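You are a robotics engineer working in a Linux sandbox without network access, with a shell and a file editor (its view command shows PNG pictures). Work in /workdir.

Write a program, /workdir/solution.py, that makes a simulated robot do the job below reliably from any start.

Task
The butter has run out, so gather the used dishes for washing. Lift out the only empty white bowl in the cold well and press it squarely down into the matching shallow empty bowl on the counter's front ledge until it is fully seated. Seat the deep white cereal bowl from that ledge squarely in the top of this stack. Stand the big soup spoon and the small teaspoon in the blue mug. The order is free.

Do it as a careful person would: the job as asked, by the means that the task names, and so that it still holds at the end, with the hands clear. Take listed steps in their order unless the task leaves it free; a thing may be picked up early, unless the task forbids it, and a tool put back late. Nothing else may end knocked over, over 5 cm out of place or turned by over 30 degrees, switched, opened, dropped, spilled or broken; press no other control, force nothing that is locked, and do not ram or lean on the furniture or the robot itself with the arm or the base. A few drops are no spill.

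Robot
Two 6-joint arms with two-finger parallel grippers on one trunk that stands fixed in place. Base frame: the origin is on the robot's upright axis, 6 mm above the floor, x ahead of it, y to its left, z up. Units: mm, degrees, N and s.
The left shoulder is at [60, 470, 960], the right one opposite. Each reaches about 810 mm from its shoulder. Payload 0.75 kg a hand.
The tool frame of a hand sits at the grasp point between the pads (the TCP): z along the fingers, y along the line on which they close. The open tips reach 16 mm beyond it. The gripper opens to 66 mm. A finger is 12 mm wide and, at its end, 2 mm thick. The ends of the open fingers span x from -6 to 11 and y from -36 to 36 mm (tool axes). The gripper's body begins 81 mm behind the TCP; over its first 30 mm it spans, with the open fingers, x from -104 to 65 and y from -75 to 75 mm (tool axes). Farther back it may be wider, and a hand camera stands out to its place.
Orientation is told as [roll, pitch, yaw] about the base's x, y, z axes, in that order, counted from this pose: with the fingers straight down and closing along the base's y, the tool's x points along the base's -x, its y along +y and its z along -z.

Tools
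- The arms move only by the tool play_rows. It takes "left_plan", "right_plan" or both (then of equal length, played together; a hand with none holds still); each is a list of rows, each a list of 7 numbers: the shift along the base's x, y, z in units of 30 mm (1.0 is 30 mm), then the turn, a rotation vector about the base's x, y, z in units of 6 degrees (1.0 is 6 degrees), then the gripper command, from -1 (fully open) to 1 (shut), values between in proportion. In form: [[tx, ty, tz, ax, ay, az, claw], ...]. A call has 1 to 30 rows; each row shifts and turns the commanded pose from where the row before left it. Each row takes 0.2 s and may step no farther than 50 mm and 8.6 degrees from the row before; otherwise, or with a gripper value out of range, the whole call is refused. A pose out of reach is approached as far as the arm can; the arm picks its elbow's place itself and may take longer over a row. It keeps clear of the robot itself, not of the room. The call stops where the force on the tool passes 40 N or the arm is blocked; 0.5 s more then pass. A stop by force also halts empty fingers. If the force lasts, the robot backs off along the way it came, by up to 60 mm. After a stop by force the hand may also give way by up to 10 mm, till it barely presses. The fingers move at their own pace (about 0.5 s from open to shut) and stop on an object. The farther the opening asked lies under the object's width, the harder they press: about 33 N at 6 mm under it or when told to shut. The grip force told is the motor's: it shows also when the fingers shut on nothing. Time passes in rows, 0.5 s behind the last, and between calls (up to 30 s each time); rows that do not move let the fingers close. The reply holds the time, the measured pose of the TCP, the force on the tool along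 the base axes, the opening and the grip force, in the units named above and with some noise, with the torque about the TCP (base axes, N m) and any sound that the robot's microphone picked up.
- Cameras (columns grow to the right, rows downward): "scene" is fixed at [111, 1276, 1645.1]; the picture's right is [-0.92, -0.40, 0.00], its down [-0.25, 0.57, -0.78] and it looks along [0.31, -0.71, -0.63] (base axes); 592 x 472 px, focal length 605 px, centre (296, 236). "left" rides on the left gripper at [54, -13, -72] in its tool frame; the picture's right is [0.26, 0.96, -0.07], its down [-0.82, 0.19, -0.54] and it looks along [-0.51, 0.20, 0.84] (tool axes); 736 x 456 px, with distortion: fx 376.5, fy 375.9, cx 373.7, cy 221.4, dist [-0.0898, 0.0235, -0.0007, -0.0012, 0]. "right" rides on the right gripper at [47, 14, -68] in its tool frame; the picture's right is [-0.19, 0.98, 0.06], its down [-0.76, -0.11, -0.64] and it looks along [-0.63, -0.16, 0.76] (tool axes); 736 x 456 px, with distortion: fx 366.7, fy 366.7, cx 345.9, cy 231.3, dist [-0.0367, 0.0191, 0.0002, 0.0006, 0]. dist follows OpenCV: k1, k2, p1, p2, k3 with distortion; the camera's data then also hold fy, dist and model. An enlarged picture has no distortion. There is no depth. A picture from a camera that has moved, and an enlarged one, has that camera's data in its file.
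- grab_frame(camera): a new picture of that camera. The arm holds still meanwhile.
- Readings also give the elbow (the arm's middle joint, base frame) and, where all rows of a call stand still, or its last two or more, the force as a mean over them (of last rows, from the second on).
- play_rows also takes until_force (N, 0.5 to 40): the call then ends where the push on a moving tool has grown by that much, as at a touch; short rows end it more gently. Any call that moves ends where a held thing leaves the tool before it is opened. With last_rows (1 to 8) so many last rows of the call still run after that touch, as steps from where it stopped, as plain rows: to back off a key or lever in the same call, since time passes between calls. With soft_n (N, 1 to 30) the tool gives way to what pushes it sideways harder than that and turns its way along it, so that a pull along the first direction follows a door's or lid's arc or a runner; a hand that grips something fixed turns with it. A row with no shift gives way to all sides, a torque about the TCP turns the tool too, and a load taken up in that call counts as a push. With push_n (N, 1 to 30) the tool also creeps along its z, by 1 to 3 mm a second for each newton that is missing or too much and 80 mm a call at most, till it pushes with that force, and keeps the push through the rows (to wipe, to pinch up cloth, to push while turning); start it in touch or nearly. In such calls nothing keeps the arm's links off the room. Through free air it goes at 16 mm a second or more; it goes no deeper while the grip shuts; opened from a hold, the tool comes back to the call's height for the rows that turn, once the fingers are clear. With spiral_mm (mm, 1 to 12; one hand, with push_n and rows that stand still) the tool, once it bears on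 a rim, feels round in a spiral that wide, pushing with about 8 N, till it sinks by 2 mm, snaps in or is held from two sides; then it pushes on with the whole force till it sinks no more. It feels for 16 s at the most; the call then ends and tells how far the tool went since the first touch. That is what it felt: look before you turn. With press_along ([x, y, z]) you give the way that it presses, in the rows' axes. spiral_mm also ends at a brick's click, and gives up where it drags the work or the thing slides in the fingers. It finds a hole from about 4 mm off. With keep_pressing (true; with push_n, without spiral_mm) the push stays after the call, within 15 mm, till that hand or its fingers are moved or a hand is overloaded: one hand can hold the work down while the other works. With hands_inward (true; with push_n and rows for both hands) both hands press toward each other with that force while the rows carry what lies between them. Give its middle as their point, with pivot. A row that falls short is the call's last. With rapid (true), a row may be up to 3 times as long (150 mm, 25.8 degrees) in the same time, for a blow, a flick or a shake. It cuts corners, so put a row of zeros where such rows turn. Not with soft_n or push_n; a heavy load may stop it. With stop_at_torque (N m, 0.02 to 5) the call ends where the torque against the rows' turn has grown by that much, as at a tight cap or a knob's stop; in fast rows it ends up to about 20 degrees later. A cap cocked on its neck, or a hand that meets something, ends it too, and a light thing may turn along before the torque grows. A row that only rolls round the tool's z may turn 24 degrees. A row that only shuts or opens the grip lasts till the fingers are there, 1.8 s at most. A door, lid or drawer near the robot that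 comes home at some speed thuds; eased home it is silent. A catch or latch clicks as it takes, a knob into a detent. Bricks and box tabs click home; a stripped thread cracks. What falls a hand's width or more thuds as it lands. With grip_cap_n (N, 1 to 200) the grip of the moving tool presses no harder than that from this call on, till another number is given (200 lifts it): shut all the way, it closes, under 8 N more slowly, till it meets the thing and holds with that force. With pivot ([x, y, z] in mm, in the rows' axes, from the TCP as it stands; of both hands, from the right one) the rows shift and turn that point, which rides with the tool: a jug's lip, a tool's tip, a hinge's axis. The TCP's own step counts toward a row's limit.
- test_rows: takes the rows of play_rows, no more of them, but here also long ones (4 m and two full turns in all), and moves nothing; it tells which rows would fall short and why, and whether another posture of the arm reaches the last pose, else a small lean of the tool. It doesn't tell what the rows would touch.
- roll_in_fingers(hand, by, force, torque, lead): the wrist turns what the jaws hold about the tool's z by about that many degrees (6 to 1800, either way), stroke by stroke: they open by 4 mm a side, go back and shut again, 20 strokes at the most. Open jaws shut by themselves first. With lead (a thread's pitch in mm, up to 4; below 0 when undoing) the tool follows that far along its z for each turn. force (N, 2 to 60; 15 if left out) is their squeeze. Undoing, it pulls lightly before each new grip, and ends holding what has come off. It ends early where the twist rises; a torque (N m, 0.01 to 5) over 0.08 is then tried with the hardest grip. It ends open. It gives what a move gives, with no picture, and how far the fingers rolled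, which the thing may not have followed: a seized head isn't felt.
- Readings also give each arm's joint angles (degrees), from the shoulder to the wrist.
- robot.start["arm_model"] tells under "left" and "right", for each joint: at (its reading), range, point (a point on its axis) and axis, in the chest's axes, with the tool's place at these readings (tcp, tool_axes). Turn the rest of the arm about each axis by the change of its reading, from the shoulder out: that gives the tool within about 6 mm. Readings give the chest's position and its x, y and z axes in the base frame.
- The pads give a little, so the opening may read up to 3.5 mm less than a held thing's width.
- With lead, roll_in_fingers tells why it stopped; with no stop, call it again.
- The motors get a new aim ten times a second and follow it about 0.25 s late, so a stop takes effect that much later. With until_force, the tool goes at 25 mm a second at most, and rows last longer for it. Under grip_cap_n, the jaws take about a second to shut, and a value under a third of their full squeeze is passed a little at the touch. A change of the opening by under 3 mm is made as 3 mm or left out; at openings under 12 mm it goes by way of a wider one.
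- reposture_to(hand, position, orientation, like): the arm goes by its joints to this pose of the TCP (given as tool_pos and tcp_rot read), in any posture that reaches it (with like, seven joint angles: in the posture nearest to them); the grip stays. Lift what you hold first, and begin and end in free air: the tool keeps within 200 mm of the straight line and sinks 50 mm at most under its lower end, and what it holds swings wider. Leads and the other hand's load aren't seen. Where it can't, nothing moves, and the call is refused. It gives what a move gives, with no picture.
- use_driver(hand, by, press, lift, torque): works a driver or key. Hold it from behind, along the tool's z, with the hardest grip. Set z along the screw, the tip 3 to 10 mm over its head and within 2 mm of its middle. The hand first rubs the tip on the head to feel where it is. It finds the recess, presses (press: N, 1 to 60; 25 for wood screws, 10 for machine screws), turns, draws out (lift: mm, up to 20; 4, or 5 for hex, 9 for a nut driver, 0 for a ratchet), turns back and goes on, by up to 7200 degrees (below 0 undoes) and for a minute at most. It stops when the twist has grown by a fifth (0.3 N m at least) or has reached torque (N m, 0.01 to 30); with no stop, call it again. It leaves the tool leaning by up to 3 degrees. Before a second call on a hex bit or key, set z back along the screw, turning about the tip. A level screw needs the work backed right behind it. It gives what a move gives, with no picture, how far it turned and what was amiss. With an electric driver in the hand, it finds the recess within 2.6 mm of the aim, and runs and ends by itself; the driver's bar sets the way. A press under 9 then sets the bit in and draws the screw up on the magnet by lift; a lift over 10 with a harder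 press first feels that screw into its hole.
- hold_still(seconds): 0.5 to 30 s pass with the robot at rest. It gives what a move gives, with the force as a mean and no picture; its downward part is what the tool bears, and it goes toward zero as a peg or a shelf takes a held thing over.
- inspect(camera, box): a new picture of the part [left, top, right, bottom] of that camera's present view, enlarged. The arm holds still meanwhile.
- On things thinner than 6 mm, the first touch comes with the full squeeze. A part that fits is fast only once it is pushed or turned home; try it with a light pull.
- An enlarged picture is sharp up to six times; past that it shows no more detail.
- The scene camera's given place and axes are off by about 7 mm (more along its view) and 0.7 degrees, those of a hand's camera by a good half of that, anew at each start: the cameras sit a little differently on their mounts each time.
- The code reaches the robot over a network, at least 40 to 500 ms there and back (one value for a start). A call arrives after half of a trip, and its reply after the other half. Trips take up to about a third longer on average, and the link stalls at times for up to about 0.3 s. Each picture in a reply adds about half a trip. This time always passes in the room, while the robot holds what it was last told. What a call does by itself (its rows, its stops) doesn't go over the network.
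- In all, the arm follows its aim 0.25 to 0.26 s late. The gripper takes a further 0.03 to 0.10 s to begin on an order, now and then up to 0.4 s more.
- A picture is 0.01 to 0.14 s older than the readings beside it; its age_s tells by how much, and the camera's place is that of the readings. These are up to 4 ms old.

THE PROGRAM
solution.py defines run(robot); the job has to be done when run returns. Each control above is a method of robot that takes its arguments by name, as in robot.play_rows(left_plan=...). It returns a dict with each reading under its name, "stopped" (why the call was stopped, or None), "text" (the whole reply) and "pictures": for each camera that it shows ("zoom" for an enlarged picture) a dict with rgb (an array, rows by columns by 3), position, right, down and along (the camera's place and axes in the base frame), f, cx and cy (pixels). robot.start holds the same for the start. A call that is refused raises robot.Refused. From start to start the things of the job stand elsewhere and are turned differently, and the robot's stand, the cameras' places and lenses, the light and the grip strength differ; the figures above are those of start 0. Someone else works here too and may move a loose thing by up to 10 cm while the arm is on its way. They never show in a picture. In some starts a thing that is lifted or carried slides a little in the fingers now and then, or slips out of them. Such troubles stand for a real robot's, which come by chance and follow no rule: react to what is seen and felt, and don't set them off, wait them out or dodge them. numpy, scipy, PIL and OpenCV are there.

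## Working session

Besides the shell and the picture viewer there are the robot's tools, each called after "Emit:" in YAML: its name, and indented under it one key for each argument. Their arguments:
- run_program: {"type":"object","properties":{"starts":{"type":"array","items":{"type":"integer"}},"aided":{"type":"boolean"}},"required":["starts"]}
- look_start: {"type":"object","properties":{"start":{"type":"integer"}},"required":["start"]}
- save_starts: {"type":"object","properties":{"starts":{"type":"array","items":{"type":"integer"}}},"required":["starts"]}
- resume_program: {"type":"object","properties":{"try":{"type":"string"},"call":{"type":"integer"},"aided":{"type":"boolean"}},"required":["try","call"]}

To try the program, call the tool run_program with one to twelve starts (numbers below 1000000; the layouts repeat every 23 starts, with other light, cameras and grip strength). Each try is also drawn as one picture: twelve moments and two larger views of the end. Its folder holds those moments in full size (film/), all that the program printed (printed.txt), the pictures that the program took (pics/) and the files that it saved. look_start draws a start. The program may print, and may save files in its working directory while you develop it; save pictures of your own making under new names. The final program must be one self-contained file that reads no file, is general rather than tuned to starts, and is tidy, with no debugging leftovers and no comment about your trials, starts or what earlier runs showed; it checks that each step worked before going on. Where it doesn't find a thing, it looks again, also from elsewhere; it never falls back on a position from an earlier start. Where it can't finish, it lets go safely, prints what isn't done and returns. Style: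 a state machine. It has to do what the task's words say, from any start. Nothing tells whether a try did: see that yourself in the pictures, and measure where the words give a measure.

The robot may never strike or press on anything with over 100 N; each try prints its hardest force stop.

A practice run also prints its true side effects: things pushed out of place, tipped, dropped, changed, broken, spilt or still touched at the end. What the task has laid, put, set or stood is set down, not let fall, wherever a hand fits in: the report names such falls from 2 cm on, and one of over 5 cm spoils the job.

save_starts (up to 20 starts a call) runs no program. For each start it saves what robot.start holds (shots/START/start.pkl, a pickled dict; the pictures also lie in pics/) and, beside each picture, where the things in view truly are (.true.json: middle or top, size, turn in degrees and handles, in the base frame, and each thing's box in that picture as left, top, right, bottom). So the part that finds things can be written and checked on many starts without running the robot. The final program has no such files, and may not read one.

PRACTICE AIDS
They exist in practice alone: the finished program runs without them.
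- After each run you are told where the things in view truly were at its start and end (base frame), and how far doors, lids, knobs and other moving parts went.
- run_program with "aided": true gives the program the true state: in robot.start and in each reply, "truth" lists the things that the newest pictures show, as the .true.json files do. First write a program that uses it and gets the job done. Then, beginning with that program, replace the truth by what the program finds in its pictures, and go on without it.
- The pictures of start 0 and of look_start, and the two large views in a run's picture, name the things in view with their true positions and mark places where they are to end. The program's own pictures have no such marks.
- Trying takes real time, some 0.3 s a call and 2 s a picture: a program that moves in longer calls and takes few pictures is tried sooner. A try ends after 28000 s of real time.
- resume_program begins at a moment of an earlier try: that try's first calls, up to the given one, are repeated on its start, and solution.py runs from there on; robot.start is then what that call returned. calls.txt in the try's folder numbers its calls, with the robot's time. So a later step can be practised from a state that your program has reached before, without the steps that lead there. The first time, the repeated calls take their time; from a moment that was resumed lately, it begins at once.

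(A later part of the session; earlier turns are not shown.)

Emit:
run_program:
  starts: [206,207,208,209,210,211,212,213,214,215,216,217]

```text
start 206: the program ran to its end; ended at 401 s after 231 calls; force stops 0; side effects: none; picture: runs/085_start206/film.png
truly, at the start (base frame, mm): butter bowl middle [695.0, 240.0, 787.0], turned -90.0 degrees; spare bowl top [518.0, 205.0, 902.0], turned -78.0 degrees; cereal bowl middle [526.0, 396.0, 930.0], turned -175.0 degrees; butter bowl top [695.0, 240.0, 768.0], turned -90.0 degrees; soup spoon middle [361.0, 84.0, 905.0], turned -92.0 degrees; mug top [481.0, -113.0, 903.0], turned -78.0 degrees; teaspoon middle [357.0, -138.0, 903.0], turned -82.0 degrees; mug middle [484.0, -130.0, 943.0], turned -78.0 degrees; spare bowl middle [518.0, 205.0, 921.0], turned -78.0 degrees; fridge switch middle [309.0, 5.0, 789.0], turned to 10.0 degrees (shut -10.0, open 10.0); fridge thermostat middle [297.0, -80.0, 786.0], turned to -25.0 degrees (shut -75.0, open 75.0); cold well thermostat middle [324.0, 439.0, 786.0], turned to -25.0 degrees (shut -75.0, open 75.0)
truly, at the end (base frame, mm): butter bowl middle [516.0, 205.0, 929.0], turned -38.0 degrees; spare bowl top [516.0, 205.0, 902.0], turned -78.0 degrees; cereal bowl middle [516.0, 204.0, 945.0], turned 163.0 degrees; butter bowl top [516.0, 205.0, 911.0], turned -38.0 degrees; soup spoon middle [494.0, -89.0, 978.0], turned -110.0 degrees; teaspoon middle [467.0, -91.0, 969.0], turned -47.0 degrees; kitchen scale tare button middle [608.0, -481.0, 915.0], slid to -0.0 (shut 0.0, open 2.0); spare bowl middle [516.0, 205.0, 921.0], turned -78.0 degrees
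truly, parts that move: fridge switch turns from -10 (shut) to 10 (open) degrees: 10 at the start, 10 to 10 on the way, 10 at the end; fridge thermostat turns from -75 (shut) to 75 (open) degrees: -25 at the start, -25 to -25 on the way, -25 at the end; cold well thermostat turns from -75 (shut) to 75 (open) degrees: -25 at the start, -25 to -25 on the way, -25 at the end; glass cupboard drawer slides from 0 (shut) to 475 (open) mm: 0 at the start, 0 to 0 on the way, 0 at the end; cooling switch turns from -10 (shut) to 10 (open) degrees: 10 at the start, 10 to 10 on the way, 10 at the end; kitchen scale tare button slides from 0 (shut) to 2 (open) mm: -0 at the start, -0 to -0 on the way, -0 at the end
All done.

start 207: the program ran to its end; ended at 412 s after 209 calls; force stops 0; side effects: none; picture: runs/085_start207/film.png
truly, at the start (base frame, mm): butter bowl middle [557.0, 789.0, 785.0], turned -49.0 degrees; spare bowl top [418.0, 620.0, 900.0], turned -54.0 degrees; cereal bowl middle [319.0, 795.0, 928.0], turned 67.0 degrees; butter bowl top [557.0, 789.0, 766.0], turned -49.0 degrees; soup spoon middle [385.0, 460.0, 903.0], turned 122.0 degrees; teaspoon middle [684.0, 271.0, 901.0], turned 113.0 degrees; mug middle [523.0, 513.0, 941.0], turned -17.0 degrees; spare bowl middle [418.0, 620.0, 919.0], turned -54.0 degrees; fridge switch middle [425.0, 352.0, 786.0], turned to 10.0 degrees (shut -10.0, open 10.0); fridge thermostat middle [474.0, 282.0, 784.0], turned to -25.0 degrees (shut -75.0, open 75.0)
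truly, at the end (base frame, mm): butter bowl middle [412.0, 622.0, 927.0], turned -14.0 degrees; spare bowl top [412.0, 622.0, 900.0], turned -54.0 degrees; cereal bowl middle [412.0, 622.0, 943.0], turned 122.0 degrees; butter bowl top [412.0, 622.0, 908.0], turned -14.0 degrees; soup spoon middle [528.0, 492.0, 982.0], turned 149.0 degrees; mug top [506.0, 519.0, 901.0], turned -17.0 degrees; teaspoon middle [515.0, 542.0, 967.0], turned -116.0 degrees; spare bowl middle [412.0, 622.0, 919.0], turned -54.0 degrees; mug middle [523.0, 513.0, 941.0], turned -17.0 degrees
truly, parts that move: fridge switch turns from -10 (shut) to 10 (open) degrees: 10 at the start, 10 to 10 on the way, 10 at the end; fridge thermostat turns from -75 (shut) to 75 (open) degrees: -25 at the start, -25 to -25 on the way, -25 at the end; kitchen scale tare button slides from 0 (shut) to 2 (open) mm: -0 at the start, -0 to -0 on the way, -0 at the end; cold well thermostat turns from -75 (shut) to 75 (open) degrees: -25 at the start, -25 to -25 on the way, -25 at the end
All done.

start 208: the program ran to its end; ended at 447 s after 277 calls; force stops 0; side effects: none; picture: runs/085_start208/film.png
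truly, at the start (base frame, mm): butter bowl middle [605.0, -307.0, 783.0], turned -96.0 degrees; spare bowl top [375.0, -329.0, 899.0], turned -101.0 degrees; cereal bowl middle [416.0, -142.0, 927.0], turned -106.0 degrees; butter bowl top [605.0, -307.0, 765.0], turned -96.0 degrees; soup spoon middle [343.0, -773.0, 902.0], turned -156.0 degrees; mug top [394.0, -615.0, 900.0], turned 66.0 degrees; teaspoon middle [287.0, -593.0, 900.0], turned -133.0 degrees; side plate middle [429.0, 376.0, 933.0], turned -100.0 degrees; spare bowl middle [375.0, -329.0, 917.0], turned -101.0 degrees; side plate middle [429.0, 376.0, 927.0], turned -105.0 degrees; side plate middle [429.0, 376.0, 921.0], turned -93.0 degrees; side plate middle [429.0, 376.0, 915.0], turned -93.0 degrees; side plate middle [429.0, 376.0, 909.0], turned -99.0 degrees; side plate middle [429.0, 376.0, 903.0], turned -113.0 degrees; mug middle [401.0, -599.0, 940.0], turned 66.0 degrees; side plate middle [688.0, 463.0, 903.0], turned -95.0 degrees
truly, at the end (base frame, mm): butter bowl middle [382.0, -325.0, 926.0], turned -92.0 degrees; spare bowl top [382.0, -325.0, 899.0], turned -92.0 degrees; cereal bowl middle [383.0, -326.0, 941.0], turned -135.0 degrees; butter bowl top [382.0, -325.0, 907.0], turned -92.0 degrees; soup spoon middle [412.0, -600.0, 972.0], turned -146.0 degrees; mug top [394.0, -615.0, 900.0], turned 66.0 degrees; teaspoon middle [422.0, -609.0, 967.0], turned -167.0 degrees; side plate middle [429.0, 376.0, 933.0], turned -100.0 degrees; side plate middle [429.0, 376.0, 927.0], turned -105.0 degrees; mug middle [401.0, -599.0, 940.0], turned 66.0 degrees; side plate middle [429.0, 376.0, 921.0], turned -93.0 degrees; side plate middle [429.0, 376.0, 915.0], turned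 -93.0 degrees; spare bowl middle [382.0, -325.0, 917.0], turned -92.0 degrees; side plate middle [429.0, 376.0, 909.0], turned -99.0 degrees; side plate middle [429.0, 376.0, 903.0], turned -113.0 degrees; foil lid middle [549.0, -499.0, 820.0], its own corners [[521.0, -501.0, 822.0], [556.0, -528.0, 829.0], [578.0, -497.0, 818.0], [543.0, -472.0, 812.0]], 100% lying open
truly, parts that move: plate cupboard drawer slides from 0 (shut) to 475 (open) mm: 0 at the start, 0 to 0 on the way, 0 at the end; cold well thermostat turns from -75 (shut) to 75 (open) degrees: -25 at the start, -25 to -25 on the way, -25 at the end; fridge thermostat turns from -75 (shut) to 75 (open) degrees: -25 at the start, -25 to -25 on the way, -25 at the end; kitchen scale tare button slides from 0 (shut) to 2 (open) mm: -0 at the start, -0 to -0 on the way, -0 at the end
The butter bowl binds 2.2 mm short of its seat.
All done.

start 209: the program ran to its end; ended at 334 s after 212 calls; force stops 1, the hardest at 40 N; side effects: none; picture: runs/085_start209/film.png
truly, at the start (base frame, mm): butter bowl middle [655.0, -315.0, 790.0], turned -93.0 degrees; spare bowl top [472.0, -337.0, 905.0], turned -93.0 degrees; cereal bowl middle [481.0, -138.0, 933.0], turned -172.0 degrees; butter bowl top [655.0, -315.0, 771.0], turned -93.0 degrees; soup spoon middle [311.0, -553.0, 909.0], turned -60.0 degrees; teaspoon middle [307.0, -750.0, 907.0], turned -141.0 degrees; spare bowl middle [472.0, -337.0, 924.0], turned -93.0 degrees; side plate middle [491.0, 377.0, 940.0], turned -101.0 degrees; side plate middle [490.0, 377.0, 934.0], turned -106.0 degrees; side plate middle [490.0, 377.0, 928.0], turned -95.0 degrees; side plate middle [491.0, 377.0, 922.0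], turned -94.0 degrees; side plate middle [491.0, 378.0, 916.0], turned -100.0 degrees; side plate middle [490.0, 377.0, 909.0], turned -114.0 degrees; mug middle [467.0, -612.0, 947.0], turned 93.0 degrees; fridge switch middle [256.0, -522.0, 792.0], turned to 10.0 degrees (shut -10.0, open 10.0); fridge thermostat middle [240.0, -606.0, 790.0], turned to -25.0 degrees (shut -75.0, open 75.0)
truly, at the end (base frame, mm): butter bowl middle [470.0, -332.0, 933.0], turned -29.0 degrees; spare bowl top [470.0, -332.0, 905.0], turned -89.0 degrees; cereal bowl middle [471.0, -332.0, 948.0], turned 166.0 degrees; butter bowl top [470.0, -332.0, 914.0], turned -29.0 degrees; soup spoon middle [469.0, -653.0, 978.0], turned 94.0 degrees; teaspoon middle [478.0, -654.0, 973.0], turned 111.0 degrees; side plate middle [491.0, 377.0, 940.0], turned -101.0 degrees; side plate middle [490.0, 377.0, 934.0], turned -106.0 degrees; side plate middle [490.0, 377.0, 928.0], turned -95.0 degrees; mug middle [467.0, -612.0, 947.0], turned 93.0 degrees; side plate middle [491.0, 377.0, 922.0], turned -94.0 degrees; side plate middle [491.0, 378.0, 916.0], turned -100.0 degrees; spare bowl middle [470.0, -332.0, 924.0], turned -89.0 degrees; side plate middle [490.0, 377.0, 909.0], turned -114.0 degrees; fridge switch middle [256.0, -522.0, 792.0], turned to 10.0 degrees (shut -10.0, open 10.0); fridge thermostat middle [240.0, -606.0, 790.0], turned to -25.0 degrees (shut -75.0, open 75.0)
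truly, parts that move: fridge switch turns from -10 (shut) to 10 (open) degrees: 10 at the start, 10 to 10 on the way, 10 at the end; fridge thermostat turns from -75 (shut) to 75 (open) degrees: -25 at the start, -25 to -25 on the way, -25 at the end; cooling switch turns from -10 (shut) to 10 (open) degrees: 10 at the start, 10 to 10 on the way, 10 at the end; canopy light switch turns from -10 (shut) to 10 (open) degrees: 10 at the start, 10 to 10 on the way, 10 at the end; kitchen scale tare button slides from 0 (shut) to 2 (open) mm: -0 at the start, -0 to -0 on the way, -0 at the end
Setback: the right hand has lost its hold
All done.

start 210: the program ran to its end; ended at 366 s after 212 calls; force stops 0; side effects: none; picture: runs/085_start210/film.png
truly, at the start (base frame, mm): butter bowl middle [616.0, 367.0, 781.0], turned -91.0 degrees; spare bowl top [364.0, 311.0, 896.0], turned 88.0 degrees; cereal bowl middle [436.0, 526.0, 924.0], turned 100.0 degrees; butter bowl top [616.0, 367.0, 762.0], turned -91.0 degrees; soup spoon middle [331.0, -108.0, 900.0], turned 135.0 degrees; teaspoon middle [331.0, 143.0, 897.0], turned -155.0 degrees; spare bowl middle [364.0, 311.0, 915.0], turned 88.0 degrees; mug middle [455.0, 119.0, 938.0], turned -104.0 degrees; glass cupboard drawer middle [476.0, -500.0, 770.0], slid to 0.0 (shut 0.0, open 475.0); kitchen scale tare button middle [664.0, -440.0, 909.0], slid to -0.0 (shut 0.0, open 2.0); mug middle [605.0, -716.0, 938.0], turned -108.0 degrees
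truly, at the end (base frame, mm): butter bowl middle [367.0, 311.0, 924.0], turned -149.0 degrees; spare bowl top [367.0, 311.0, 896.0], turned 91.0 degrees; cereal bowl middle [367.0, 311.0, 939.0], turned -4.0 degrees; butter bowl top [367.0, 311.0, 905.0], turned -149.0 degrees; soup spoon middle [444.0, 107.0, 977.0], turned 86.0 degrees; teaspoon middle [484.0, 134.0, 963.0], turned 164.0 degrees; spare bowl middle [367.0, 311.0, 915.0], turned 91.0 degrees; glass cupboard drawer middle [476.0, -500.0, 770.0], slid to 0.0 (shut 0.0, open 475.0); mug middle [455.0, 119.0, 938.0], turned -104.0 degrees; kitchen scale tare button middle [664.0, -440.0, 909.0], slid to -0.0 (shut 0.0, open 2.0); mug middle [605.0, -716.0, 938.0], turned -108.0 degrees
truly, parts that move: glass cupboard drawer slides from 0 (shut) to 475 (open) mm: 0 at the start, 0 to 0 on the way, 0 at the end; kitchen scale tare button slides from 0 (shut) to 2 (open) mm: -0 at the start, -0 to -0 on the way, -0 at the end
All done.

start 211: the program ran to its end; ended at 453 s after 259 calls; force stops 5, the hardest at 40 N; side effects: none; picture: runs/085_start211/film.png
truly, at the start (base frame, mm): butter bowl middle [715.0, 315.0, 800.0], turned -91.0 degrees; spare bowl top [500.0, 294.0, 915.0], turned -97.0 degrees; cereal bowl middle [518.0, 474.0, 943.0], turned 100.0 degrees; butter bowl top [715.0, 315.0, 781.0], turned -91.0 degrees; soup spoon middle [368.0, 107.0, 919.0], turned 78.0 degrees; teaspoon middle [543.0, -170.0, 917.0], turned 108.0 degrees; spare bowl middle [500.0, 294.0, 934.0], turned -97.0 degrees; mug middle [525.0, 80.0, 957.0], turned 82.0 degrees; glass cupboard drawer middle [486.0, -531.0, 789.0], slid to 0.0 (shut 0.0, open 475.0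); fridge switch middle [318.0, 93.0, 802.0], turned to 10.0 degrees (shut -10.0, open 10.0); cold well thermostat middle [343.0, 527.0, 800.0], turned to -25.0 degrees (shut -75.0, open 75.0)
truly, at the end (base frame, mm): butter bowl middle [493.0, 293.0, 943.0], turned -34.0 degrees; cereal bowl middle [493.0, 293.0, 958.0], turned -110.0 degrees; soup spoon middle [533.0, 33.0, 993.0], turned 124.0 degrees; mug top [523.0, 62.0, 916.0], turned 82.0 degrees; teaspoon middle [545.0, 78.0, 984.0], turned -163.0 degrees; spare bowl middle [493.0, 293.0, 934.0], turned -94.0 degrees; glass cupboard drawer middle [486.0, -531.0, 789.0], slid to 0.0 (shut 0.0, open 475.0)
truly, parts that move: glass cupboard drawer slides from 0 (shut) to 475 (open) mm: 0 at the start, 0 to 0 on the way, 0 at the end; fridge switch turns from -10 (shut) to 10 (open) degrees: 10 at the start, 10 to 10 on the way, 10 at the end; cold well thermostat turns from -75 (shut) to 75 (open) degrees: -25 at the start, -25 to -25 on the way, -25 at the end; cooling switch turns from -10 (shut) to 10 (open) degrees: 10 at the start, 10 to 10 on the way, 10 at the end; kitchen scale tare button slides from 0 (shut) to 2 (open) mm: -0 at the start, -0 to -0 on the way, -0 at the end; fridge thermostat turns from -75 (shut) to 75 (open) degrees: -25 at the start, -25 to -25 on the way, -25 at the end
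The butter bowl binds 2.2 mm short of its seat.
Setback: the teaspoon is not seen where it was
All done.

start 212: the program ran to its end; ended at 702 s after 293 calls; force stops 3, the hardest at 40 N; side effects: none; picture: runs/085_start212/film.png
truly, at the start (base frame, mm): butter bowl middle [709.0, 299.0, 784.0], turned -91.0 degrees; spare bowl top [496.0, 231.0, 899.0], turned -85.0 degrees; cereal bowl middle [478.0, 411.0, 927.0], turned 97.0 degrees; butter bowl top [709.0, 299.0, 765.0], turned -91.0 degrees; soup spoon middle [447.0, -198.0, 902.0], turned -95.0 degrees; mug top [567.0, 3.0, 900.0], turned 57.0 degrees; teaspoon middle [409.0, -19.0, 900.0], turned 128.0 degrees; side plate middle [398.0, 945.0, 934.0], turned -90.0 degrees; side plate middle [398.0, 945.0, 927.0], turned -95.0 degrees; side plate middle [398.0, 945.0, 921.0], turned -83.0 degrees; side plate middle [398.0, 945.0, 915.0], turned -83.0 degrees; side plate middle [398.0, 946.0, 909.0], turned -89.0 degrees; side plate middle [398.0, 945.0, 903.0], turned -103.0 degrees; fridge thermostat middle [344.0, -68.0, 783.0], turned to -25.0 degrees (shut -75.0, open 75.0); fridge switch middle [344.0, 18.0, 785.0], turned to 10.0 degrees (shut -10.0, open 10.0); mug middle [577.0, 18.0, 940.0], turned 57.0 degrees
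truly, at the end (base frame, mm): butter bowl middle [492.0, 228.0, 926.0], turned -42.0 degrees; spare bowl top [492.0, 228.0, 899.0], turned -82.0 degrees; cereal bowl middle [492.0, 227.0, 942.0], turned 61.0 degrees; butter bowl top [492.0, 228.0, 907.0], turned -42.0 degrees; soup spoon middle [573.0, 31.0, 976.0], turned -119.0 degrees; teaspoon middle [592.0, 6.0, 965.0], turned -171.0 degrees; spare bowl middle [492.0, 228.0, 918.0], turned -82.0 degrees; kitchen scale tare button middle [659.0, -438.0, 912.0], slid to -0.0 (shut 0.0, open 2.0)
truly, parts that move: fridge thermostat turns from -75 (shut) to 75 (open) degrees: -25 at the start, -25 to -25 on the way, -25 at the end; fridge switch turns from -10 (shut) to 10 (open) degrees: 10 at the start, 10 to 10 on the way, 10 at the end; canopy light switch turns from -10 (shut) to 10 (open) degrees: 10 at the start, 10 to 10 on the way, 10 at the end; kitchen scale tare button slides from 0 (shut) to 2 (open) mm: -0 at the start, -0 to -0 on the way, -0 at the end; glass cupboard drawer slides from 0 (shut) to 475 (open) mm: 0 at the start, 0 to 0 on the way, 0 at the end; cold well thermostat turns from -75 (shut) to 75 (open) degrees: -25 at the start, -25 to -25 on the way, -25 at the end
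The butter bowl binds 2.3 mm short of its seat.
Setback: the teaspoon is not where it was
All done.

start 213: the program ran to its end; ended at 367 s after 177 calls; force stops 0; side effects: none; picture: runs/085_start213/film.png
truly, at the start (base frame, mm): butter bowl middle [630.0, -377.0, 781.0], turned -93.0 degrees; spare bowl top [450.0, -391.0, 896.0], turned 177.0 degrees; cereal bowl middle [454.0, -211.0, 924.0], turned 170.0 degrees; butter bowl top [630.0, -377.0, 762.0], turned -93.0 degrees; soup spoon middle [299.0, -456.0, 899.0], turned 79.0 degrees; teaspoon middle [378.0, -808.0, 897.0], turned 0.0 degrees; spare bowl middle [450.0, -391.0, 915.0], turned 177.0 degrees; side plate middle [396.0, 255.0, 931.0], turned -127.0 degrees; side plate middle [397.0, 255.0, 925.0], turned -132.0 degrees; side plate middle [396.0, 255.0, 919.0], turned -120.0 degrees; side plate middle [397.0, 255.0, 912.0], turned -120.0 degrees; side plate middle [397.0, 255.0, 906.0], turned -126.0 degrees; mug middle [426.0, -630.0, 938.0], turned -40.0 degrees; side plate middle [396.0, 255.0, 900.0], turned -140.0 degrees; fridge switch middle [236.0, -599.0, 783.0], turned to 10.0 degrees (shut -10.0, open 10.0); side plate middle [701.0, 396.0, 900.0], turned -95.0 degrees
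truly, at the end (base frame, mm): butter bowl middle [448.0, -388.0, 923.0], turned -20.0 degrees; spare bowl top [448.0, -388.0, 896.0], turned -180.0 degrees; cereal bowl middle [449.0, -388.0, 939.0], turned 5.0 degrees; butter bowl top [448.0, -388.0, 905.0], turned -20.0 degrees; soup spoon middle [433.0, -640.0, 974.0], turned 136.0 degrees; teaspoon middle [425.0, -643.0, 964.0], turned 116.0 degrees; mug middle [426.0, -630.0, 938.0], turned -40.0 degrees; spare bowl middle [448.0, -388.0, 915.0], turned -180.0 degrees; side plate middle [396.0, 255.0, 931.0], turned -127.0 degrees; side plate middle [397.0, 255.0, 925.0], turned -132.0 degrees; side plate middle [396.0, 255.0, 919.0], turned -120.0 degrees; side plate middle [397.0, 255.0, 912.0], turned -120.0 degrees; side plate middle [397.0, 255.0, 906.0], turned -126.0 degrees; side plate middle [396.0, 255.0, 900.0], turned -140.0 degrees; fridge switch middle [236.0, -599.0, 783.0], turned to 10.0 degrees (shut -10.0, open 10.0); fridge thermostat middle [222.0, -683.0, 780.0], turned to -25.0 degrees (shut -75.0, open 75.0)
truly, parts that move: fridge switch turns from -10 (shut) to 10 (open) degrees: 10 at the start, 10 to 10 on the way, 10 at the end; fridge thermostat turns from -75 (shut) to 75 (open) degrees: -25 at the start, -25 to -25 on the way, -25 at the end; kitchen scale tare button slides from 0 (shut) to 2 (open) mm: -0 at the start, -0 to -0 on the way, -0 at the end
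All done.

start 214: the program ran to its end; ended at 360 s after 180 calls; force stops 2, the hardest at 40 N; side effects: none; picture: runs/085_start214/film.png
truly, at the start (base frame, mm): butter bowl middle [617.0, -295.0, 798.0], turned -94.0 degrees; spare bowl top [460.0, -340.0, 913.0], turned -15.0 degrees; cereal bowl middle [455.0, -135.0, 941.0], turned -128.0 degrees; butter bowl top [617.0, -295.0, 779.0], turned -94.0 degrees; soup spoon middle [256.0, -448.0, 917.0], turned 93.0 degrees; teaspoon middle [352.0, -819.0, 914.0], turned 141.0 degrees; side plate middle [443.0, 364.0, 948.0], turned -156.0 degrees; side plate middle [444.0, 364.0, 942.0], turned -161.0 degrees; side plate middle [443.0, 364.0, 936.0], turned -150.0 degrees; side plate middle [444.0, 364.0, 930.0], turned -149.0 degrees; mug middle [418.0, -534.0, 955.0], turned -74.0 degrees; spare bowl middle [460.0, -340.0, 932.0], turned -15.0 degrees; side plate middle [444.0, 364.0, 924.0], turned -155.0 degrees; side plate middle [443.0, 364.0, 917.0], turned -169.0 degrees; plate cupboard drawer middle [505.0, 427.0, 787.0], slid to 0.0 (shut 0.0, open 475.0)
truly, at the end (base frame, mm): butter bowl middle [457.0, -338.0, 941.0], turned -33.0 degrees; spare bowl top [457.0, -338.0, 913.0], turned -13.0 degrees; cereal bowl middle [457.0, -338.0, 956.0], turned 41.0 degrees; butter bowl top [457.0, -338.0, 922.0], turned -33.0 degrees; soup spoon middle [430.0, -549.0, 999.0], turned 135.0 degrees; teaspoon middle [423.0, -492.0, 981.0], turned -108.0 degrees; mug middle [418.0, -534.0, 955.0], turned -74.0 degrees; side plate middle [443.0, 364.0, 948.0], turned -156.0 degrees; side plate middle [444.0, 364.0, 942.0], turned -161.0 degrees; side plate middle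 [443.0, 364.0, 936.0], turned -150.0 degrees; spare bowl middle [457.0, -338.0, 932.0], turned -13.0 degrees; side plate middle [444.0, 364.0, 930.0], turned -149.0 degrees; side plate middle [444.0, 364.0, 924.0], turned -155.0 degrees; side plate middle [443.0, 364.0, 917.0], turned -169.0 degrees; foil lid middle [561.0, -489.0, 835.0], its own corners [[532.0, -491.0, 837.0], [568.0, -518.0, 844.0], [589.0, -486.0, 833.0], [554.0, -462.0, 827.0]], 100% lying open; foil lid middle [583.0, -448.0, 839.0], its own corners [[559.0, -447.0, 824.0], [573.0, -465.0, 863.0], [608.0, -448.0, 854.0], [592.0, -432.0, 817.0]], 64% lying open
truly, parts that move: plate cupboard drawer slides from 0 (shut) to 475 (open) mm: 0 at the start, 0 to 0 on the way, 0 at the end; fridge switch turns from -10 (shut) to 10 (open) degrees: 10 at the start, 10 to 10 on the way, 10 at the end; fridge thermostat turns from -75 (shut) to 75 (open) degrees: -25 at the start, -25 to -25 on the way, -25 at the end
All done.

start 215: the program ran to its end; ended at 497 s after 285 calls; force stops 5, the hardest at 40 N; side effects: none; picture: runs/085_start215/film.png
truly, at the start (base frame, mm): butter bowl middle [707.0, 335.0, 781.0], turned -89.0 degrees; spare bowl top [506.0, 290.0, 896.0], turned -90.0 degrees; cereal bowl middle [536.0, 475.0, 924.0], turned -101.0 degrees; butter bowl top [707.0, 335.0, 762.0], turned -89.0 degrees; soup spoon middle [517.0, -135.0, 899.0], turned 77.0 degrees; teaspoon middle [379.0, 11.0, 897.0], turned -81.0 degrees; spare bowl middle [506.0, 290.0, 915.0], turned -90.0 degrees; mug middle [539.0, 134.0, 937.0], turned -105.0 degrees; fridge switch middle [323.0, 104.0, 783.0], turned to 10.0 degrees (shut -10.0, open 10.0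); kitchen scale tare button middle [640.0, -454.0, 909.0], slid to -0.0 (shut 0.0, open 2.0); glass cupboard drawer middle [498.0, -518.0, 770.0], slid to 0.0 (shut 0.0, open 475.0); cold well thermostat middle [344.0, 539.0, 780.0], turned to -25.0 degrees (shut -75.0, open 75.0)
truly, at the end (base frame, mm): butter bowl middle [497.0, 292.0, 923.0], turned -28.0 degrees; spare bowl top [497.0, 293.0, 896.0], turned -88.0 degrees; cereal bowl middle [497.0, 292.0, 939.0], turned -116.0 degrees; butter bowl top [497.0, 292.0, 905.0], turned -28.0 degrees; soup spoon middle [549.0, 117.0, 978.0], turned 114.0 degrees; teaspoon middle [570.0, 158.0, 964.0], turned 180.0 degrees; spare bowl middle [497.0, 293.0, 915.0], turned -88.0 degrees; kitchen scale tare button middle [640.0, -454.0, 909.0], slid to -0.0 (shut 0.0, open 2.0); glass cupboard drawer middle [498.0, -518.0, 770.0], slid to 0.0 (shut 0.0, open 475.0)
truly, parts that move: fridge switch turns from -10 (shut) to 10 (open) degrees: 10 at the start, 10 to 10 on the way, 10 at the end; kitchen scale tare button slides from 0 (shut) to 2 (open) mm: -0 at the start, -0 to -0 on the way, -0 at the end; glass cupboard drawer slides from 0 (shut) to 475 (open) mm: 0 at the start, 0 to 0 on the way, 0 at the end; cold well thermostat turns from -75 (shut) to 75 (open) degrees: -25 at the start, -25 to -25 on the way, -25 at the end; fridge thermostat turns from -75 (shut) to 75 (open) degrees: -25 at the start, -25 to -25 on the way, -25 at the end
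All done.

start 216: the program ran to its end; ended at 386 s after 222 calls; force stops 3, the hardest at 40 N; side effects: none; picture: runs/085_start216/film.png
truly, at the start (base frame, mm): butter bowl middle [748.0, 486.0, 794.0], turned -95.0 degrees; spare bowl top [562.0, 470.0, 909.0], turned -86.0 degrees; cereal bowl middle [612.0, 646.0, 937.0], turned 80.0 degrees; butter bowl top [748.0, 486.0, 775.0], turned -95.0 degrees; soup spoon middle [406.0, 224.0, 912.0], turned -99.0 degrees; teaspoon middle [538.0, 80.0, 910.0], turned 165.0 degrees; mug middle [537.0, 307.0, 950.0], turned -26.0 degrees; mug middle [578.0, -581.0, 950.0], turned -117.0 degrees; tumbler middle [470.0, -730.0, 945.0], turned -97.0 degrees; fridge switch middle [341.0, 282.0, 795.0], turned to 10.0 degrees (shut -10.0, open 10.0); fridge thermostat middle [323.0, 198.0, 793.0], turned to -25.0 degrees (shut -75.0, open 75.0); spare bowl middle [562.0, 470.0, 928.0], turned -86.0 degrees; glass cupboard drawer middle [483.0, -349.0, 782.0], slid to 0.0 (shut 0.0, open 475.0)
truly, at the end (base frame, mm): butter bowl middle [565.0, 467.0, 936.0], turned -22.0 degrees; cereal bowl middle [565.0, 468.0, 952.0], turned 94.0 degrees; butter bowl top [565.0, 467.0, 917.0], turned -22.0 degrees; soup spoon middle [539.0, 285.0, 992.0], turned 133.0 degrees; mug top [521.0, 314.0, 910.0], turned -26.0 degrees; teaspoon middle [534.0, 336.0, 976.0], turned -136.0 degrees; mug middle [537.0, 307.0, 950.0], turned -26.0 degrees; spare bowl middle [565.0, 467.0, 928.0], turned -82.0 degrees; mug middle [578.0, -581.0, 950.0], turned -117.0 degrees; tumbler middle [470.0, -730.0, 945.0], turned -97.0 degrees
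truly, parts that move: fridge switch turns from -10 (shut) to 10 (open) degrees: 10 at the start, 10 to 10 on the way, 10 at the end; fridge thermostat turns from -75 (shut) to 75 (open) degrees: -25 at the start, -25 to -25 on the way, -25 at the end; glass cupboard drawer slides from 0 (shut) to 475 (open) mm: 0 at the start, 0 to 0 on the way, 0 at the end; kitchen scale tare button slides from 0 (shut) to 2 (open) mm: -0 at the start, -0 to -0 on the way, -0 at the end
The butter bowl binds 1.2 mm short of its seat.
Setback: the teaspoon is not seen where it was
All done.

start 217: the program ran to its end; ended at 433 s after 231 calls; force stops 1, the hardest at 40 N; side effects: none; picture: runs/085_start217/film.png
truly, at the start (base frame, mm): butter bowl middle [611.0, -325.0, 789.0], turned -96.0 degrees; spare bowl top [402.0, -355.0, 904.0], turned -99.0 degrees; cereal bowl middle [422.0, -171.0, 932.0], turned -127.0 degrees; butter bowl top [611.0, -325.0, 770.0], turned -96.0 degrees; soup spoon middle [416.0, -848.0, 907.0], turned 90.0 degrees; teaspoon middle [312.0, -413.0, 905.0], turned -80.0 degrees; spare bowl middle [402.0, -355.0, 923.0], turned -99.0 degrees; mug middle [317.0, -567.0, 945.0], turned -150.0 degrees; side plate middle [374.0, 311.0, 939.0], turned -41.0 degrees; side plate middle [374.0, 311.0, 932.0], turned -46.0 degrees; side plate middle [374.0, 311.0, 926.0], turned -34.0 degrees; side plate middle [374.0, 311.0, 920.0], turned -34.0 degrees; side plate middle [374.0, 311.0, 914.0], turned -40.0 degrees; side plate middle [374.0, 311.0, 908.0], turned -54.0 degrees; side plate middle [660.0, 453.0, 908.0], turned -93.0 degrees; foil lid middle [558.0, -514.0, 825.0], its own corners [[530.0, -517.0,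 827.0], [566.0, -543.0, 834.0], [587.0, -511.0, 823.0], [551.0, -488.0, 817.0]], 100% lying open
truly, at the end (base frame, mm): butter bowl middle [395.0, -351.0, 931.0], turned -37.0 degrees; spare bowl top [395.0, -351.0, 904.0], turned -97.0 degrees; cereal bowl middle [396.0, -351.0, 947.0], turned -164.0 degrees; butter bowl top [395.0, -351.0, 912.0], turned -37.0 degrees; soup spoon middle [362.0, -544.0, 984.0], turned -168.0 degrees; teaspoon middle [352.0, -576.0, 972.0], turned 123.0 degrees; mug middle [317.0, -567.0, 945.0], turned -150.0 degrees; spare bowl middle [395.0, -351.0, 923.0], turned -97.0 degrees; side plate middle [374.0, 311.0, 939.0], turned -41.0 degrees; side plate middle [374.0, 311.0, 932.0], turned -46.0 degrees; side plate middle [374.0, 311.0, 926.0], turned -34.0 degrees; side plate middle [374.0, 311.0, 920.0], turned -34.0 degrees; side plate middle [374.0, 311.0, 914.0], turned -40.0 degrees; side plate middle [374.0, 311.0, 908.0], turned -54.0 degrees; fridge thermostat middle [215.0, -641.0, 788.0], turned to -25.0 degrees (shut -75.0, open 75.0); foil lid middle [558.0, -514.0, 825.0], its own corners [[530.0, -517.0, 827.0], [566.0, -543.0, 834.0], [587.0, -511.0, 823.0], [551.0, -488.0, 817.0]], 100% lying open
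truly, parts that move: plate cupboard drawer slides from 0 (shut) to 475 (open) mm: 0 at the start, 0 to 0 on the way, 0 at the end; fridge switch turns from -10 (shut) to 10 (open) degrees: 10 at the start, 10 to 10 on the way, 10 at the end; fridge thermostat turns from -75 (shut) to 75 (open) degrees: -25 at the start, -25 to -25 on the way, -25 at the end; cold well thermostat turns from -75 (shut) to 75 (open) degrees: -25 at the start, -25 to -25 on the way, -25 at the end; kitchen scale tare button slides from 0 (shut) to 2 (open) mm: -0 at the start, -0 to -0 on the way, -0 at the end
Setback: the cereal bowl is not seen where it was
All done.
```

```bash
cd /workdir; md5sum solution.py solution_084.py; grep -n -i -E "open\(|pickle|imwrite|truth|TODO:|start [0-9]|trial|debug" solution.py; grep -n "^import\|^from" solution.py; f=$(ls runs/085_start214/pics/*zoom*.png | tail -1); echo $f; cp $f /tmp/last214.png; grep -l "lost its hold" runs/08[45]_start*/printed.txt | xargs grep -c "lost its hold"
```

```text
e1136d3eb926c3146cdb297e6596aa17  solution.py
e1136d3eb926c3146cdb297e6596aa17  solution_084.py
15:import contextlib
16:import copy
17:import itertools
18:from collections import namedtuple
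20:import cv2
21:import numpy as np
22:from scipy.interpolate import PchipInterpolator
23:from scipy.ndimage import gaussian_filter1d
24:from scipy.spatial.transform import Rotation
runs/085_start214/pics/214_zoom.png
runs/084_start198/printed.txt:2
runs/084_start205/printed.txt:1
runs/085_start209/printed.txt:1
```

View /tmp/last214.png

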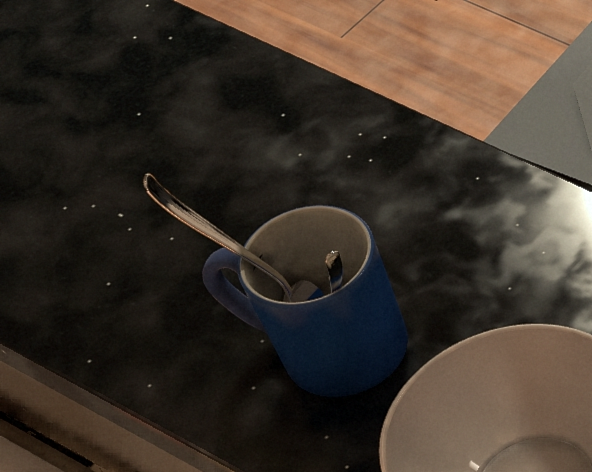

